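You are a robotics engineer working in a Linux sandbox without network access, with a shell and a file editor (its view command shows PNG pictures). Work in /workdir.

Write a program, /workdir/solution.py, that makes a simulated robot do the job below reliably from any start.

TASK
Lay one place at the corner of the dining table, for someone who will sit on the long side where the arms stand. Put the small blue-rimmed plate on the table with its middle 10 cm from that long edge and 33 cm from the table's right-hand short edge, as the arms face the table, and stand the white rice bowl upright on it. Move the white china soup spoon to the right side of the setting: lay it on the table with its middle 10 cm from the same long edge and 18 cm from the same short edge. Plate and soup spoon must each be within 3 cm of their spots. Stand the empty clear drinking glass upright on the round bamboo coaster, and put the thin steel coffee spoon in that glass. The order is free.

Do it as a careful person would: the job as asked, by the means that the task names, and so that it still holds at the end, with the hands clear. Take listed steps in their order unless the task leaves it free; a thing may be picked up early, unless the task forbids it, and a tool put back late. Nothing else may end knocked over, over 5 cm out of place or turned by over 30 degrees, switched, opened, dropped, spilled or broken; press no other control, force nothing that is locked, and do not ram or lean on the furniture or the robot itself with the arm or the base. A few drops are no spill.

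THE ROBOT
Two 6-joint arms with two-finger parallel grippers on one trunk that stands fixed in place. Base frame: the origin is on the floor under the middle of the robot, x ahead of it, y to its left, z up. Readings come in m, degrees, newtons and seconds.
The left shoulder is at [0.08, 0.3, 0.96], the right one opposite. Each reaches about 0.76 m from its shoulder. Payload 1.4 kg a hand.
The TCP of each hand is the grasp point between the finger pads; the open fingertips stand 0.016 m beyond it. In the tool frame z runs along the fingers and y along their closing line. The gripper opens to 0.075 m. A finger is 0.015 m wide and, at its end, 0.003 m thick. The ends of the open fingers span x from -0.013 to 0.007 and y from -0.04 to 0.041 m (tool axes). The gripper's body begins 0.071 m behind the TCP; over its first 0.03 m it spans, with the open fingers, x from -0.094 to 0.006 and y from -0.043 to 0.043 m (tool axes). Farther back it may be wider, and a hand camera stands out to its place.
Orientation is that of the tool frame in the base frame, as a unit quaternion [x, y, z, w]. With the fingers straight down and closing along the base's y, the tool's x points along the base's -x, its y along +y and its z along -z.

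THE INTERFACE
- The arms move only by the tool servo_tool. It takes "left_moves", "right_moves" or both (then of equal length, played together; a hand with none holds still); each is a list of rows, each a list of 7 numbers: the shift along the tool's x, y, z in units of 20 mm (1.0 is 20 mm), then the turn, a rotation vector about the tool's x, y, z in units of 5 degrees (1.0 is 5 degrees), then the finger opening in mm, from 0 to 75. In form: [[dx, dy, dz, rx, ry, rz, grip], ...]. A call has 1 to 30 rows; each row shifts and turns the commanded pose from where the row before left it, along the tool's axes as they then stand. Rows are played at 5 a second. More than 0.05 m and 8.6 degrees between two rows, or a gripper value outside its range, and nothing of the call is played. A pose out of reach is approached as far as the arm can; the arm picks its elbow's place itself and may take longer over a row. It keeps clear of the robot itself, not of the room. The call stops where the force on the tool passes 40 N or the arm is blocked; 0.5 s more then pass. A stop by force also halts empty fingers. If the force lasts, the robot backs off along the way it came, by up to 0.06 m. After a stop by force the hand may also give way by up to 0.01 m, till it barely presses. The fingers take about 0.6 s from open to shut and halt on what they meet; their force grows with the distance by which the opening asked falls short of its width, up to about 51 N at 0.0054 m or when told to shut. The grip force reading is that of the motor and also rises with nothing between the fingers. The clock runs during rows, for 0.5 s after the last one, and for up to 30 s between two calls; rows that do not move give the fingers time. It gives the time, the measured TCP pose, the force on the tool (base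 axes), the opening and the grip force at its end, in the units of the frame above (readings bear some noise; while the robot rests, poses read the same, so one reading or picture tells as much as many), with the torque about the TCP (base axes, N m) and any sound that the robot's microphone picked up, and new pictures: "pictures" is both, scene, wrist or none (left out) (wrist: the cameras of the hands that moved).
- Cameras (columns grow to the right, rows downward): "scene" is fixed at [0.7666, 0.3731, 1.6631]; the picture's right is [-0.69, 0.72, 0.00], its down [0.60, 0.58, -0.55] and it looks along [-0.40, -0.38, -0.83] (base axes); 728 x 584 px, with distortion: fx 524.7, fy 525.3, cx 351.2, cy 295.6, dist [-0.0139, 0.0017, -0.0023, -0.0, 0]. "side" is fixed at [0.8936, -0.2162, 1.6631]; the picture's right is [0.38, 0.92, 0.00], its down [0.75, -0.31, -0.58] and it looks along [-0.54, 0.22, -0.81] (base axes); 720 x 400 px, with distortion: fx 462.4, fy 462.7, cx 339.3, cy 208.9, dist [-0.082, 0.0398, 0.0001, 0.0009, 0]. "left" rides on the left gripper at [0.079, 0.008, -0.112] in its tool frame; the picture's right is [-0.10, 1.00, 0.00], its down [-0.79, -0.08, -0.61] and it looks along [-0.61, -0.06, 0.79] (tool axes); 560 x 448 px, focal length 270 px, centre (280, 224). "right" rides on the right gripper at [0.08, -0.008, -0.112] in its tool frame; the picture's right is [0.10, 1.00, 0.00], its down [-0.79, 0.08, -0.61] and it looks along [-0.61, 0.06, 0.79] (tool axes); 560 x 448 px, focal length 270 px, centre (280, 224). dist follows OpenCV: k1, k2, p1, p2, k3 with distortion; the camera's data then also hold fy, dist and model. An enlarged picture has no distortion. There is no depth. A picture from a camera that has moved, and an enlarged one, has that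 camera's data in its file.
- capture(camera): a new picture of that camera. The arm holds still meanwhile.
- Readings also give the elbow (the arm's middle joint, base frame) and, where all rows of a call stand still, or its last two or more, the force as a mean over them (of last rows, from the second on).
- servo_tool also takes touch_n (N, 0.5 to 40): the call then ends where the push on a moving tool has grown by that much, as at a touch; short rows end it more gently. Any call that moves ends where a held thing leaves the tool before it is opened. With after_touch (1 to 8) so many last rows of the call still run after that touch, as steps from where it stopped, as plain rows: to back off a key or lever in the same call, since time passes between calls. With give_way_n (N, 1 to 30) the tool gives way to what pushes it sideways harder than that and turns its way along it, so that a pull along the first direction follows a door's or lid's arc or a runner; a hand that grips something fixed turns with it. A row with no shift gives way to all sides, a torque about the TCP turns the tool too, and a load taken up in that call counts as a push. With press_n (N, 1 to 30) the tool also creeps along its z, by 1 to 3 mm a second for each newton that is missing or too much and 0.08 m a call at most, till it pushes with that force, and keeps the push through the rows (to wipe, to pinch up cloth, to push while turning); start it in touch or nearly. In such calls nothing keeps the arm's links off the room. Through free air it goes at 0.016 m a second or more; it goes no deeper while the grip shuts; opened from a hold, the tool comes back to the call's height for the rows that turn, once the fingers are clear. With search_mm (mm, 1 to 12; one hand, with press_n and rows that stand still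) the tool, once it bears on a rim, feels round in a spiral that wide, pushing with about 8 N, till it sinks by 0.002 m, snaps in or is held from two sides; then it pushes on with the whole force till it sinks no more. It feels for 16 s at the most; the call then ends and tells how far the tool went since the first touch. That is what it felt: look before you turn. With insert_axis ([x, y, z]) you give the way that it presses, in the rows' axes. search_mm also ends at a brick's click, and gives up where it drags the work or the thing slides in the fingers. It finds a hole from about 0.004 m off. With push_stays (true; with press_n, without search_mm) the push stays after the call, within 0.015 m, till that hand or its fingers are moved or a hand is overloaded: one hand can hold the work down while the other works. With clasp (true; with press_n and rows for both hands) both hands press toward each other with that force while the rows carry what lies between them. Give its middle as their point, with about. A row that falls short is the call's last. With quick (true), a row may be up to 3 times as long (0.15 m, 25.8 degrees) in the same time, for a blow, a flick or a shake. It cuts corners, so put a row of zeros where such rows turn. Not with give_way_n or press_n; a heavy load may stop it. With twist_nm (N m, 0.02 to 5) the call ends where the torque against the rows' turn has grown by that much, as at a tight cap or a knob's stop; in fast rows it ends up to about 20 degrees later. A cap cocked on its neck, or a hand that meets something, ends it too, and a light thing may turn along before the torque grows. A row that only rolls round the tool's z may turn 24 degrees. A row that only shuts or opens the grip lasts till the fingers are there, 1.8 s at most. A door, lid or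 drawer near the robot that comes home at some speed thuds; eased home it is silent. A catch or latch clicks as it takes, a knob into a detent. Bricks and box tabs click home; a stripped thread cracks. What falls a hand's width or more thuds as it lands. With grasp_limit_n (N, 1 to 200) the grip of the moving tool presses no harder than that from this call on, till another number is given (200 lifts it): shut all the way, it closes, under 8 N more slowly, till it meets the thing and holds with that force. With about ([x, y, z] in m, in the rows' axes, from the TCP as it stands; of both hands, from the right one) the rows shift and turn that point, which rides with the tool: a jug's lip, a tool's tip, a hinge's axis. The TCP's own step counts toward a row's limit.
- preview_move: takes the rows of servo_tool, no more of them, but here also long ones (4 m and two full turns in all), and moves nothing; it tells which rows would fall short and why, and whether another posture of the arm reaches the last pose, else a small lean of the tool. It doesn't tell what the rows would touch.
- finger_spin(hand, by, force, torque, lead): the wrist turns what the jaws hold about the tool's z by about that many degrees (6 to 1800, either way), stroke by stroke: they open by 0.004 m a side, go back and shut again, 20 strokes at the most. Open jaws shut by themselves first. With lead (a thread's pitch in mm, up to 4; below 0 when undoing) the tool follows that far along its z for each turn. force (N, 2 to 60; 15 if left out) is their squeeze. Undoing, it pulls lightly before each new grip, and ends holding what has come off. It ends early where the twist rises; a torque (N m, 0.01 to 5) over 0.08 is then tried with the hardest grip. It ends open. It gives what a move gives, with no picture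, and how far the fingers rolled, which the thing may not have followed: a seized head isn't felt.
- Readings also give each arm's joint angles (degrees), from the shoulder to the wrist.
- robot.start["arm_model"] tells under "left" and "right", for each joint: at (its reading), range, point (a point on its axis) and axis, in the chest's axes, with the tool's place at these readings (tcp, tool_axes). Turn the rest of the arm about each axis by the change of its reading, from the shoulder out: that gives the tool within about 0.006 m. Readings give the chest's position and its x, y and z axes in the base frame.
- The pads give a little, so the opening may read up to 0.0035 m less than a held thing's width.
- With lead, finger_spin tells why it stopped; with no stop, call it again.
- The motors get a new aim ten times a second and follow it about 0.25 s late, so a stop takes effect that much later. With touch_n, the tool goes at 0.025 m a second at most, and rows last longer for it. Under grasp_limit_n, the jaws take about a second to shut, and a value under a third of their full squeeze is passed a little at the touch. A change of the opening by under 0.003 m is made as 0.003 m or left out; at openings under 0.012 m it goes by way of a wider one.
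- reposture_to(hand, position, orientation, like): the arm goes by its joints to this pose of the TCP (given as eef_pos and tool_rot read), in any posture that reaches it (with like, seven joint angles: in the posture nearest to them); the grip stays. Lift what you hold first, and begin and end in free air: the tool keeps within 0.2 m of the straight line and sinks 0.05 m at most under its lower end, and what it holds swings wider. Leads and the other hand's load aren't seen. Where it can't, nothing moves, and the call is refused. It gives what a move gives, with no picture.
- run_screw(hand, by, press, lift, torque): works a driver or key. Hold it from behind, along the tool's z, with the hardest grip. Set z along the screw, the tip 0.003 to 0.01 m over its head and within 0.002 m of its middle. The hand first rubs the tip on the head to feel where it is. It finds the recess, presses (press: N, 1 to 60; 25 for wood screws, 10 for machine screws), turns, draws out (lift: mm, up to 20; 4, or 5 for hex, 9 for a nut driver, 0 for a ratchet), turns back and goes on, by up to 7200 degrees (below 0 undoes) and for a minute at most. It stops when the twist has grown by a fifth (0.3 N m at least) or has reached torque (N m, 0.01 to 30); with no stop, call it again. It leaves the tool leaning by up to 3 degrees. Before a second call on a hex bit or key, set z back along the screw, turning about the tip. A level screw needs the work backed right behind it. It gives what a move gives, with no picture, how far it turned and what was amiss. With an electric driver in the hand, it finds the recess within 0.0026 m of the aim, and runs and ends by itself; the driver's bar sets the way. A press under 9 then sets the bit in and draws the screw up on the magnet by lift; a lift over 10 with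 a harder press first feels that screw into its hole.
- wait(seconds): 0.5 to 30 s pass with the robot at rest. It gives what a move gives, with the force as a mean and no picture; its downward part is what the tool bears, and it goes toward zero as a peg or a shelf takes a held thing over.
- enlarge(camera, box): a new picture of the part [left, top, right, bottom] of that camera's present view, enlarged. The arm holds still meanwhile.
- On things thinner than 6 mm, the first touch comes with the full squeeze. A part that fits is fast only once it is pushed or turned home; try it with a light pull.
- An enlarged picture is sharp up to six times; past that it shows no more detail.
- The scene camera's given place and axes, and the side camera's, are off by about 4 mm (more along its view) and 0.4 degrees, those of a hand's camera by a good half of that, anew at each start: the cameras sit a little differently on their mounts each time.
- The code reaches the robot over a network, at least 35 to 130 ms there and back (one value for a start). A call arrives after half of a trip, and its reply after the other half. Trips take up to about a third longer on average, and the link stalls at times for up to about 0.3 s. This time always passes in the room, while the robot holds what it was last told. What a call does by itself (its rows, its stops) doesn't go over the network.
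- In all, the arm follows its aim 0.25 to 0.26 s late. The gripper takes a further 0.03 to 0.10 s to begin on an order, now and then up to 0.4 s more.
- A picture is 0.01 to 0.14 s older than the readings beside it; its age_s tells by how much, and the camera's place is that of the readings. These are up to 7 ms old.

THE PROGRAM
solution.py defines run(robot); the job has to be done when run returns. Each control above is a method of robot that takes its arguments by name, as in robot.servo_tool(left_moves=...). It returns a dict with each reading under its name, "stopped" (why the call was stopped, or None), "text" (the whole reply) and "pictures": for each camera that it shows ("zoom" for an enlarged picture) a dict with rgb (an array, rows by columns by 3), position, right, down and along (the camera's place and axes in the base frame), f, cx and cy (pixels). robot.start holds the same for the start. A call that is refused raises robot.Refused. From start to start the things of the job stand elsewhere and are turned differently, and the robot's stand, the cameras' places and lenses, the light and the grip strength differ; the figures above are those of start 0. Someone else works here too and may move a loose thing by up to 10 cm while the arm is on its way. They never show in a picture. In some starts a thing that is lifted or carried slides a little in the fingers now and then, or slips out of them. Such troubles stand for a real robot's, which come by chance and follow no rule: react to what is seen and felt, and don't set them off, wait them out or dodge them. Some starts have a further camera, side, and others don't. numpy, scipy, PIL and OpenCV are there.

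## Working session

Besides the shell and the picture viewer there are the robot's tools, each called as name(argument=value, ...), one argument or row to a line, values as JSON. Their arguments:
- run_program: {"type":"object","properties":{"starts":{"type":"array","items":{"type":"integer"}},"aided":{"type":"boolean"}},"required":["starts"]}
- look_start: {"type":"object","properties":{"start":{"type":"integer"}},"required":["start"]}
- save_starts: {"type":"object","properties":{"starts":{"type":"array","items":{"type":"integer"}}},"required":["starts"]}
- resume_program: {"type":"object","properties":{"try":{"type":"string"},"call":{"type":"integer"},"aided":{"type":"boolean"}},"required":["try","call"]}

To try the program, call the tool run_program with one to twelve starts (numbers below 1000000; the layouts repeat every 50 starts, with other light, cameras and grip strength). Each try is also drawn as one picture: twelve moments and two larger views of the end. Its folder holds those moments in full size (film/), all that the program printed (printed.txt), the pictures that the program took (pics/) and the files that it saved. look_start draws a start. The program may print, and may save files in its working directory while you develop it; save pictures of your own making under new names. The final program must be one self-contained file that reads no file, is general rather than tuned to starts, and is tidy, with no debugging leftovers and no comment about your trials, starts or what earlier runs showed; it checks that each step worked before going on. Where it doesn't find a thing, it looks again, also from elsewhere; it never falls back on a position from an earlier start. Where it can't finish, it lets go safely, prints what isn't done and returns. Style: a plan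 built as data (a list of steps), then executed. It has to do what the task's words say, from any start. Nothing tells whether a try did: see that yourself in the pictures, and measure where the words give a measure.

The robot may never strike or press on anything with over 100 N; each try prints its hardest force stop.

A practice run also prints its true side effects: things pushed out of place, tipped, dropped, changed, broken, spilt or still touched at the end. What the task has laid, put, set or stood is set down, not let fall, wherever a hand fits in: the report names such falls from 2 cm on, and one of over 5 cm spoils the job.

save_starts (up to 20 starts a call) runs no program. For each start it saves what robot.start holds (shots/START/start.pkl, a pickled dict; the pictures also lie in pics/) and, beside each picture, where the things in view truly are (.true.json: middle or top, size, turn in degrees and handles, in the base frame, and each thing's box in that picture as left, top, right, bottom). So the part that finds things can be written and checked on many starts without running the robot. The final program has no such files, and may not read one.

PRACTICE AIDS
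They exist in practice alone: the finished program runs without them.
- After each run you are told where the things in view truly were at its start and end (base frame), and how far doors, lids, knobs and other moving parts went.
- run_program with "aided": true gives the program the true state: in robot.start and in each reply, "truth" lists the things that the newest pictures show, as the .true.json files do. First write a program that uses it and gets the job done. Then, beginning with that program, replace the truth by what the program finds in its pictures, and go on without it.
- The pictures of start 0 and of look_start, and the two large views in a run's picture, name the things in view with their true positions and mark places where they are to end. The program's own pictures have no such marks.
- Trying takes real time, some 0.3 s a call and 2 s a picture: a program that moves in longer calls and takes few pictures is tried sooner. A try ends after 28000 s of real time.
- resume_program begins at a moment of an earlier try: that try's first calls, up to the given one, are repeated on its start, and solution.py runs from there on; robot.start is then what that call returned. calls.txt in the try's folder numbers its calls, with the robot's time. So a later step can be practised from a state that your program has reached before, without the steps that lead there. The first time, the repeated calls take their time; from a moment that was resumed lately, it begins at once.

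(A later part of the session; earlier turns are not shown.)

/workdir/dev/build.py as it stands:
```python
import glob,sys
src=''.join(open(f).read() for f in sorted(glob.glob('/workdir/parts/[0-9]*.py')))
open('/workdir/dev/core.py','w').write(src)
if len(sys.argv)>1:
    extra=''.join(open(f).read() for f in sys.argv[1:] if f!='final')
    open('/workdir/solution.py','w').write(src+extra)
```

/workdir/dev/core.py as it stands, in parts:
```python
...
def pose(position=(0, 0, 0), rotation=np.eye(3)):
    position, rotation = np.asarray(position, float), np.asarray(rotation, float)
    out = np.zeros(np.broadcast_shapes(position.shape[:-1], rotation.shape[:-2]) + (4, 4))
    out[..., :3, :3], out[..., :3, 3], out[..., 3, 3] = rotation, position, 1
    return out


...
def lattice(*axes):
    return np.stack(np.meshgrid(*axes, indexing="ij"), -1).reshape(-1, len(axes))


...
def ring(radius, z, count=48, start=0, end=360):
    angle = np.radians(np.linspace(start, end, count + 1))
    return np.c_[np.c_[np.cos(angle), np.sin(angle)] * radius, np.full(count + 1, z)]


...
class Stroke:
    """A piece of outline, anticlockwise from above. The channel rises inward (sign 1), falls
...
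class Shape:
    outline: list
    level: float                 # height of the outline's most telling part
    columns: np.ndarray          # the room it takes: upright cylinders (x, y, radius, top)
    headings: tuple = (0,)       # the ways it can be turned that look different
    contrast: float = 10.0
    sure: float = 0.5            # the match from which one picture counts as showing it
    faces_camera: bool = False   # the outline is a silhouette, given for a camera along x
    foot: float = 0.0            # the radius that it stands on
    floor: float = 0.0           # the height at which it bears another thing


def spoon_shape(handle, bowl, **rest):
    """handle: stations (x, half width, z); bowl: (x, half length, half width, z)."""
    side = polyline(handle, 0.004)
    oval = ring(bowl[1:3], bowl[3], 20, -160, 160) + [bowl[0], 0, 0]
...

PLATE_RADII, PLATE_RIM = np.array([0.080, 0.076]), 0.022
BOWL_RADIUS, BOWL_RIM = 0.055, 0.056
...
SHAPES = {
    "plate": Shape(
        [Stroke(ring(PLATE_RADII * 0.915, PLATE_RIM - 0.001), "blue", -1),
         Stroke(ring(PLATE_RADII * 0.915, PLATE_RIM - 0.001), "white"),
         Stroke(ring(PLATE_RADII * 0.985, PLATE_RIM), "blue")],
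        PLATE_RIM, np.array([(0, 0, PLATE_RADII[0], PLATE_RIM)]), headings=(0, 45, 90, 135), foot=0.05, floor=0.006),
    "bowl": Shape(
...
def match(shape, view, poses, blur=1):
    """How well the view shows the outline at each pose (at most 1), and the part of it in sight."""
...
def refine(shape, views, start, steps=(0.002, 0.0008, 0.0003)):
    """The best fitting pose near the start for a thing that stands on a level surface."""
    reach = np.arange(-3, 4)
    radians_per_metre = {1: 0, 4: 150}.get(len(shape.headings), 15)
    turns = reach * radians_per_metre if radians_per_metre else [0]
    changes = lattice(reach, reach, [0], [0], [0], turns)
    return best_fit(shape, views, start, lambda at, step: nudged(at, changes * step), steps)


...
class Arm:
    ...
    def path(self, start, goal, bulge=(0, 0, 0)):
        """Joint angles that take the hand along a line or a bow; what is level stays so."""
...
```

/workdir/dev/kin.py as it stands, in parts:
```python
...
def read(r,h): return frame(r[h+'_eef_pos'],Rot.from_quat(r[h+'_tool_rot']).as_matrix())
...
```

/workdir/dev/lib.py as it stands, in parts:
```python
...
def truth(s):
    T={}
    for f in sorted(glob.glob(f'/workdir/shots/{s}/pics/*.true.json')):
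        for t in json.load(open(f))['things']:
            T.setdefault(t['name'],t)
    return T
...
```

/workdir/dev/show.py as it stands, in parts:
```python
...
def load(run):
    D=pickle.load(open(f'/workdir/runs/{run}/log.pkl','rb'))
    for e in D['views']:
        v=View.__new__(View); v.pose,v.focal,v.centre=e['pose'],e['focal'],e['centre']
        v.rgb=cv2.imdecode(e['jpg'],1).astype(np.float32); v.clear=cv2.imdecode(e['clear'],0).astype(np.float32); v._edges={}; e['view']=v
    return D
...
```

```bash
cd /workdir && cat dev/fitplate.py; ls runs runs/007_start0 runs/007_start0/film; cat runs/007_start0/log.txt | cut -c1-220 | sed -n 1,400p | grep -n -i "plate\|bowl" | head -40; python - <<'E'
import sys; sys.path.insert(0,'dev')
import lib,json
T=lib.truth(0)
for k in ('small plate','child rice bowl','china spoon','juice glass','coffee spoon','bamboo coaster'): print(T[k])
print(list(T))
E
```

```text
import sys,pickle; sys.path.insert(0,'/workdir/dev')
import lib,show
from core import *
np.set_printoptions(precision=2,suppress=True,linewidth=200)
D=show.load('007_start0')
sets=[]
for n in (14,81,26):
    sets+= [e['view'] for e in D['views'] if (e['n']==n or (n==14 and e['n']<14))]
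where=pose([.205,.579,0],turn('z',179))
def score(p,ch,sg,V):
    cx,cy,a,b,z=p
    sh=Shape([Stroke(ring(np.array([a,b]),z,96),ch,sg)],0,None,contrast=40)
    return sum(match(sh,v,(where@pose([cx,cy,0]))[None])[0][0] for v in V)
from scipy.optimize import minimize
for ch,sg,k in (('white',1,.915),('blue',-1,.915),('blue',1,.97),('white',-1,.97),('white',1,1.0),('grey',1,1.0)):
    r=minimize(lambda x:-score(x*1e-3,ch,sg,sets),[0,0,80*k,76*k,21],method='Powell',bounds=[(-4,4),(-4,4),(80*k-3,80*k+3),(76*k-3,76*k+3),(16,25)]); print(ch,sg,r.x,-r.fun)
ims=[]
for e in D['views']:
    if e['n'] in(4,81,14) :
        v=e['view']; xs=np.arange(-.095,.095,.0004); im=v.top_view(v.rgb,.205+xs,.579+xs,.022).astype(np.uint8)
        for p in place(where,ring(PLATE_RADII,0,48)): cv2.circle(im,(int((p[1]-.579+.095)/.0004),int((p[0]-.205+.095)/.0004)),1,(255,0,0),-1)
        ims.append(im)
lib.save('g.png',lib.grid(ims,4))
runs:
003_start0
004_start0
005_start0
006_start2
006_start25
006_start7
007_start0

runs/007_start0:
calls.txt
film
film.png
log.pkl
log.txt
pics
printed.txt
solution.py

runs/007_start0/film:
00_0s.png
01_11s.png
02_29s.png
03_43s.png
04_54s.png
05_70s.png
06_91s.png
07_109s.png
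08_124s.png
09_141s.png
10_170s.png
11_183s.png
14:[ 14  22.6]    plate [202.9 575.1   0. ] 141 [0.7, 0.62, 0.51, 0.47, 0.24] true@14 [205. 579.  11.] yaw 179.0 tilt 0 foot 0
15:[ 14  22.6]    bowl [219.5 180.5   0. ] 0 [0.93, 0.91, 0.91, 0.9, 0.86, 0.82] true@14 [222. 180.  28.] yaw 0.0 tilt 0 foot 0
38:[ 35  57.7]    plate [206.9 575.5   0. ] 23 [0.56, 0.52] true@35 [205. 579.  11.] yaw 179.0 tilt 0 foot 0
39:[ 35  57.7]    bowl [220.8 180.5   0. ] 0 [0.96, 0.95] true@35 [222. 180.  28.] yaw 0.0 tilt 0 foot 0
64:[ 59 102.0]    plate [206.9 575.5   0. ] 23 [0.56, 0.52] true@59 [205. 579.  11.] yaw 179.0 tilt 0 foot 0
65:[ 59 102.0]    bowl [220.8 180.5   0. ] 0 [0.96, 0.95] true@59 [222. 180.  28.] yaw 0.0 tilt 0 foot 0
87:[ 79 136.0]    plate [206.9 575.5   0. ] 23 [0.56, 0.52] true@79 [205. 579.  11.] yaw 179.0 tilt 0 foot 0
88:[ 79 136.0]    bowl [220.8 180.5   0. ] 0 [0.94, 0.9] true@79 [222. 180.  28.] yaw 0.0 tilt 0 foot 0
93:[ 79 136.0] PLAN plate left cost 0.0 direct q [  6.7  42.3 141.2 -59.8  89.7  87.5] -> [ 36.3  42.8 138.  -57.3  90.   87.9]
96:[ 81 141.4]    refine plate [201.5 576.7   0. ] 101 moved [-5.4  1.2  0. ] [0.54, 1.0] true@81 [205. 579.  11.] yaw 179.0 tilt 0 foot 0
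111:[100 169.6]    plate [108.8 329.1   0. ] 71 [0.54, 0.52] true@100 [110. 329.  11.] yaw 153.0 tilt 0 foot 0
112:[100 169.6]    bowl [220.8 180.5   0. ] 0 [0.93, 0.9] true@100 [222. 180.  28.] yaw 0.0 tilt 0 foot 0
117:[100 169.6] PLAN bowl right cost 1.0 direct q [  14.2   39.7   93.4   31.4   87.9 -100. ] -> [ 37.4  30.4 107.4  26.3  90.5 -89.1]
120:[102 176.6]    refine bowl [220.5 180.2   0. ] 0 moved [-0.3 -0.3  0. ] [-0.05, 0.9] true@102 [225. 234.  28.] yaw 0.0 tilt 0 foot 0
125:[106 183.0] TROUBLE the bowl is not in the hand as it should be
{'name': 'small plate', 'centre': [0.565, 0.199, 0.771], 'size': [0.16, 0.152, 0.023], 'yaw': 179.0, 'tilt': 0, 'foot_top_z': [0.76, 0.783], 'box': [138, 226, 272, 313]}
{'name': 'child rice bowl', 'centre': [0.582, -0.2, 0.788], 'size': [0.109, 0.11, 0.056], 'yaw': 0.0, 'tilt': 0, 'foot_top_z': [0.76, 0.816]}
{'name': 'china spoon', 'centre': [0.38, 0.159, 0.769], 'size': [0.135, 0.04, 0.018], 'yaw': 90.0, 'tilt': 0, 'foot_top_z': [0.76, 0.778], 'box': [30, 93, 189, 143]}
{'name': 'juice glass', 'centre': [0.454, -0.283, 0.803], 'size': [0.072, 0.073, 0.085], 'yaw': -63.0, 'tilt': 0, 'foot_top_z': [0.76, 0.845]}
{'name': 'coffee spoon', 'centre': [0.461, -0.122, 0.765], 'size': [0.15, 0.022, 0.01], 'yaw': 103.0, 'tilt': 0, 'foot_top_z': [0.76, 0.77]}
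{'name': 'bamboo coaster', 'centre': [0.6, -0.02, 0.763], 'size': [0.094, 0.094, 0.006], 'yaw': 0.0, 'tilt': 0, 'foot_top_z': [0.76, 0.766], 'box': [18, 266, 97, 311]}
['small plate', 'dining table', 'child rice bowl', 'china spoon', 'juice glass', 'bamboo coaster', 'coffee spoon', 'mangosteen', 'guava', 'filled dough ball', 'stone mortar', 'tea cup', 'table gas stove knob', 'gas lock lever']
```

View /workdir/start0/pics/000_scene.png

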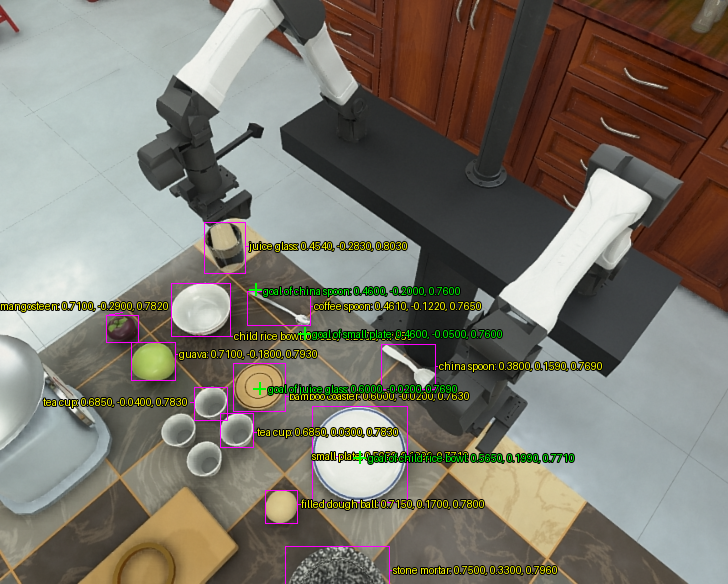

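```bash
cd /workdir && python - <<'E'
import re
p='parts/3_things.py'; s=open(p).read()
s=s.replace("PLATE_RADII, PLATE_RIM = np.array([0.080, 0.076]), 0.022","PLATE_RADIUS, PLATE_RIM = 0.080, 0.021")
s=s.replace('''        [Stroke(ring(PLATE_RADII * 0.915, PLATE_RIM - 0.001), "blue", -1),
         Stroke(ring(PLATE_RADII * 0.915, PLATE_RIM - 0.001), "white"),
         Stroke(ring(PLATE_RADII * 0.985, PLATE_RIM), "blue")],
        PLATE_RIM, np.array([(0, 0, PLATE_RADII[0], PLATE_RIM)]), headings=(0, 45, 90, 135), foot=0.05, floor=0.006),''','''        [Stroke(ring(0.0742, 0.019), "blue", -1), Stroke(ring(0.0742, 0.019), "white"),
         Stroke(ring(PLATE_RADIUS, PLATE_RIM), "white")],
        PLATE_RIM, np.array([(0, 0, PLATE_RADIUS, PLATE_RIM)]), foot=0.05, floor=0.006),''')
s=s.replace('''    radians_per_metre = {1: 0, 4: 150}.get(len(shape.headings), 15)
    turns = reach * radians_per_metre if radians_per_metre else [0]
    changes = lattice(reach, reach, [0], [0], [0], turns)''','''    changes = lattice(reach, reach, [0], [0], [0], [0] if shape.round else 15 * reach)''')
s=s.replace('''    floor: float = 0.0           # the height at which it bears another thing
''','''    floor: float = 0.0           # the height at which it bears another thing

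    @property
    def round(self):
        return len(self.headings) == 1
''')
open(p,'w').write(s)
E
python dev/build.py; cat > /tmp/t.py <<'E'
import sys; sys.path.insert(0,'/workdir/dev')
import lib,show,pickle
from core import *
np.set_printoptions(precision=2,suppress=True,linewidth=200)
D=show.load('007_start0')
sh=SHAPES['plate']
for n in sorted({e['n'] for e in D['views']}):
    for e in D['views']:
        if e['n']==n and 'small plate' in e['truth']:
            t=e['truth']['small plate']; w=pose([*(np.array(t['centre'][:2])-D['corner']),0])
            r=refine(sh,[e['view']],w); m=np.ravel(match(sh,e['view'],r[None]))
            if m[1]>.5: print(n,e['tag'][:20],(r-w)[:2,3]*1e3,m,[np.ravel(match(Shape([st],0,None),e['view'],r[None]))[0].round(2).item() for st in sh.outline], t['yaw'])
for s in (2,7,25):
    L=pickle.load(open(f'/workdir/runs/006_start{s}/log.pkl','rb')); print(type(L), L.keys() if isinstance(L,dict) else len(L))
E
python /tmp/t.py; sed -n 1,60p dev/x_gather.py
```

```text
4 look look_from_above [-0.3 -1.5] [0.64 0.83] [0.48, 0.77, 0.66] 179.0
6 look look_from_above [-0.3 -1.2] [0.51 0.57] [0.47, 0.56, 0.49] 179.0
14 zoom <lambda><survey [ 0.3 -1.5] [0.91 1.  ] [0.84, 0.97, 0.92] 179.0
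14 zoom <lambda><survey [ 0.8 -1.5] [0.9 1. ] [0.8, 0.96, 0.92] 179.0
24 look put<run<run [-2.8 -4.8] [0.22 0.6 ] [0.04, 0.38, 0.26] 179.0
26 zoom <lambda><put<ru [ 0.5 -1.5] [0.94 1.  ] [0.9, 0.97, 0.96] 179.0
35 zoom <lambda><survey [ 0.3 -1.5] [0.91 1.  ] [0.84, 0.97, 0.92] 179.0
35 zoom <lambda><survey [ 0.8 -1.5] [0.9 1. ] [0.8, 0.96, 0.92] 179.0
49 zoom <lambda><put<ru [ 0.5 -1.5] [0.93 1.  ] [0.89, 0.97, 0.94] 179.0
59 zoom <lambda><survey [ 0.3 -1.5] [0.91 1.  ] [0.84, 0.97, 0.92] 179.0
59 zoom <lambda><survey [ 0.8 -1.5] [0.9 1. ] [0.8, 0.96, 0.92] 179.0
61 look take<run<run [-0.3 -2. ] [0.4  0.58] [0.38, 0.51, 0.31] 179.0
69 look put<run<run [-0.3 -1.1] [0.34 0.72] [0.0, 0.53, 0.5] 179.0
79 zoom <lambda><survey [ 0.3 -1.5] [0.91 1.  ] [0.84, 0.97, 0.92] 179.0
79 zoom <lambda><survey [ 0.8 -1.5] [0.89 1.  ] [0.8, 0.96, 0.92] 179.0
81 look take<run<run [-0.3 -1.7] [0.75 1.  ] [0.6, 0.92, 0.74] 179.0
89 look put<run<run [-6.8 -4.7] [0.01 0.75] [0.02, -0.02, 0.03] 152.0
91 zoom <lambda><put<ru [-3.2 -8.7] [0.46 1.  ] [0.4, 0.47, 0.52] 152.0
91 zoom <lambda><put<ru [-5.7  3.5] [0.5 1. ] [0.48, 0.53, 0.5] 152.0
100 zoom <lambda><survey [ 0.  -1.2] [0.87 1.  ] [0.74, 0.95, 0.93] 153.0
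100 zoom <lambda><survey [ 0.  -0.8] [0.86 1.  ] [0.74, 0.89, 0.95] 153.0
102 look take<run<run [ 0.  -1.1] [0.34 0.58] [0.28, 0.45, 0.29] 153.0
109 zoom <lambda><run<ru [-0.3 -0.5] [0.54 0.74] [0.56, 0.49, 0.56] 153.0
<class 'dict'> dict_keys(['start', 'corner', 'log', 'zooms'])
<class 'dict'> dict_keys(['start', 'corner', 'log', 'zooms'])
<class 'dict'> dict_keys(['start', 'corner', 'log', 'zooms'])

import pickle
PLAY = np.radians([0.2, 0.65, 0.4, 0.4, 0.25, 0.25])
def aimed(azimuth, tilt, roll=0):
    return turn("z", azimuth) @ turn("y", -np.asarray(tilt)) @ np.diag([-1., 1, -1]) @ turn("z", roll)

class A0:
    def __init__(s, robot, side, to_table, log):
        s.robot, s.side, s.to_table, s.log = robot, side, to_table, log
        st = robot.start
        s.L = Linkage(st["arm_model"][side], to_table @ pose(st["chest position"], np.transpose(st["chest axes"])))
        s.note(st); s.aim = s.q.copy(); s.lead = np.zeros(6)
    def note(s, r):
        s.read = s.to_table @ pose(r[s.side + "_eef_pos"], Rotation.from_quat(r[s.side + "_tool_rot"]).as_matrix())
        s.q = s.L.solve(s.read)[0]
    def drive(s, goal, tag, **k):
        a, b = s.L.tool(s.q), s.L.tool(goal)
        n = int(np.ceil(max(length((a - b)[:3, 3]) / 0.02, np.degrees(np.abs(goal - s.q).sum()) / 7, 1e-3)))
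        sag = s.aim - s.q - s.lead; aims = []; last = s.q; q0 = s.q
        for q in np.linspace(s.q, goal, n + 1)[1:]:
            s.lead = np.clip(s.lead + 20 * (q - last), -PLAY, PLAY); last = q; aims.append(q + s.lead + sag)
        P = s.L.tool(np.array([s.aim] + aims)); st = inverse(P[:-1]) @ P[1:]
        rows = np.c_[st[:, :3, 3] / 0.02, Rotation.from_matrix(st[:, :3, :3]).as_rotvec(degrees=True) / 5, np.full(n, 75)]
        for i in range(0, n, 30):
            r = s.robot.servo_tool(**{s.side + "_moves": rows[i:i + 30].tolist()}, **(k if i + 30 >= n else {}))
            if r["stopped"] or any("reach" in key for key in r): print("STOP", r["stopped"], r["text"][-300:])
        s.aim = aims[-1]; s.note(r)
        s.log.append(dict(side=s.side, tag=tag, q0=q0, goal=goal, q=s.q, aim=s.aim, lead=s.lead, read=s.read, pic=r["pictures"].get(s.side), force=r[s.side + "_ft_force"]))

def run(robot):
    st = robot.start; fixed = {k: p for k, p in st["pictures"].items() if k in ("scene", "side")}
    corner = find_corner([View(p, camera_pose(p)) for p in fixed.values()])
    to_table = pose([*-corner, -TABLE_HEIGHT]); log = []
    arms = {h: A0(robot, h, to_table, log) for h in ("left", "right")}
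    rng = np.random.default_rng(int(abs(st["left_ft_force"][0] * 100)) + int(corner[0] * 1000))
    def park(a):
        sgn = 1 if a.side == "left" else -1
        a.drive(a.L.solve(shifted(a.read, [0, 0, 0.08]))[0], "up")
        a.drive(a.L.solve(to_table @ pose([0.27, sgn * 0.42, 1.06], aimed(-sgn * 35, 30)))[0], "park", pictures="wrist")
    for a in arms.values(): park(a)
    zooms = {}
    for name, v in fixed_views(fixed, corner).items():
        px = v.pixels(lattice([-0.01, 0.32], [-0.01, 0.74], [0, 0.09])); size = v.rgb.shape[1::-1]
        box = np.r_[np.clip(px.min(0), 0, size), np.clip(px.max(0), 0, size)].round().astype(int).tolist()
        zooms[name] = robot.enlarge(camera=name, box=box)["pictures"]["zoom"]; print(name, box, zooms[name]["rgb"].shape, zooms[name]["f"])
    for a in arms.values():
        base = a.L.points[0]; n = 0
        while n < 14:
            p = np.array([rng.uniform(0.0, 0.22), rng.uniform(0.1, 0.55), rng.uniform(0.17, 0.22)])
            T = pose(p, aimed(heading(p - base) + rng.uniform(-30, 30), rng.uniform(0, 50), rng.choice([0, 0, 90, -90]) + rng.uniform(-20, 20)))
            q, m = a.L.solve(T)
            if m < 0.15 or a.L.tool(np.linspace(a.q, q, 20))[:, 2, 3].min() < 0.15: continue
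            n += 1
            a.drive(q, "go"); a.drive(q, "fix"); a.drive(q, "fix2", pictures="wrist")
            if n % 4 == 0:
                q = a.L.solve(shifted(T, rng.normal(0, 0.003, 3)))[0]
                a.drive(q, "small"); a.drive(q, "smallfix", pictures="wrist")
        park(a)
    pickle.dump(dict(start=dict(st), corner=corner, log=log, zooms=zooms), open("log.pkl", "wb"))
```

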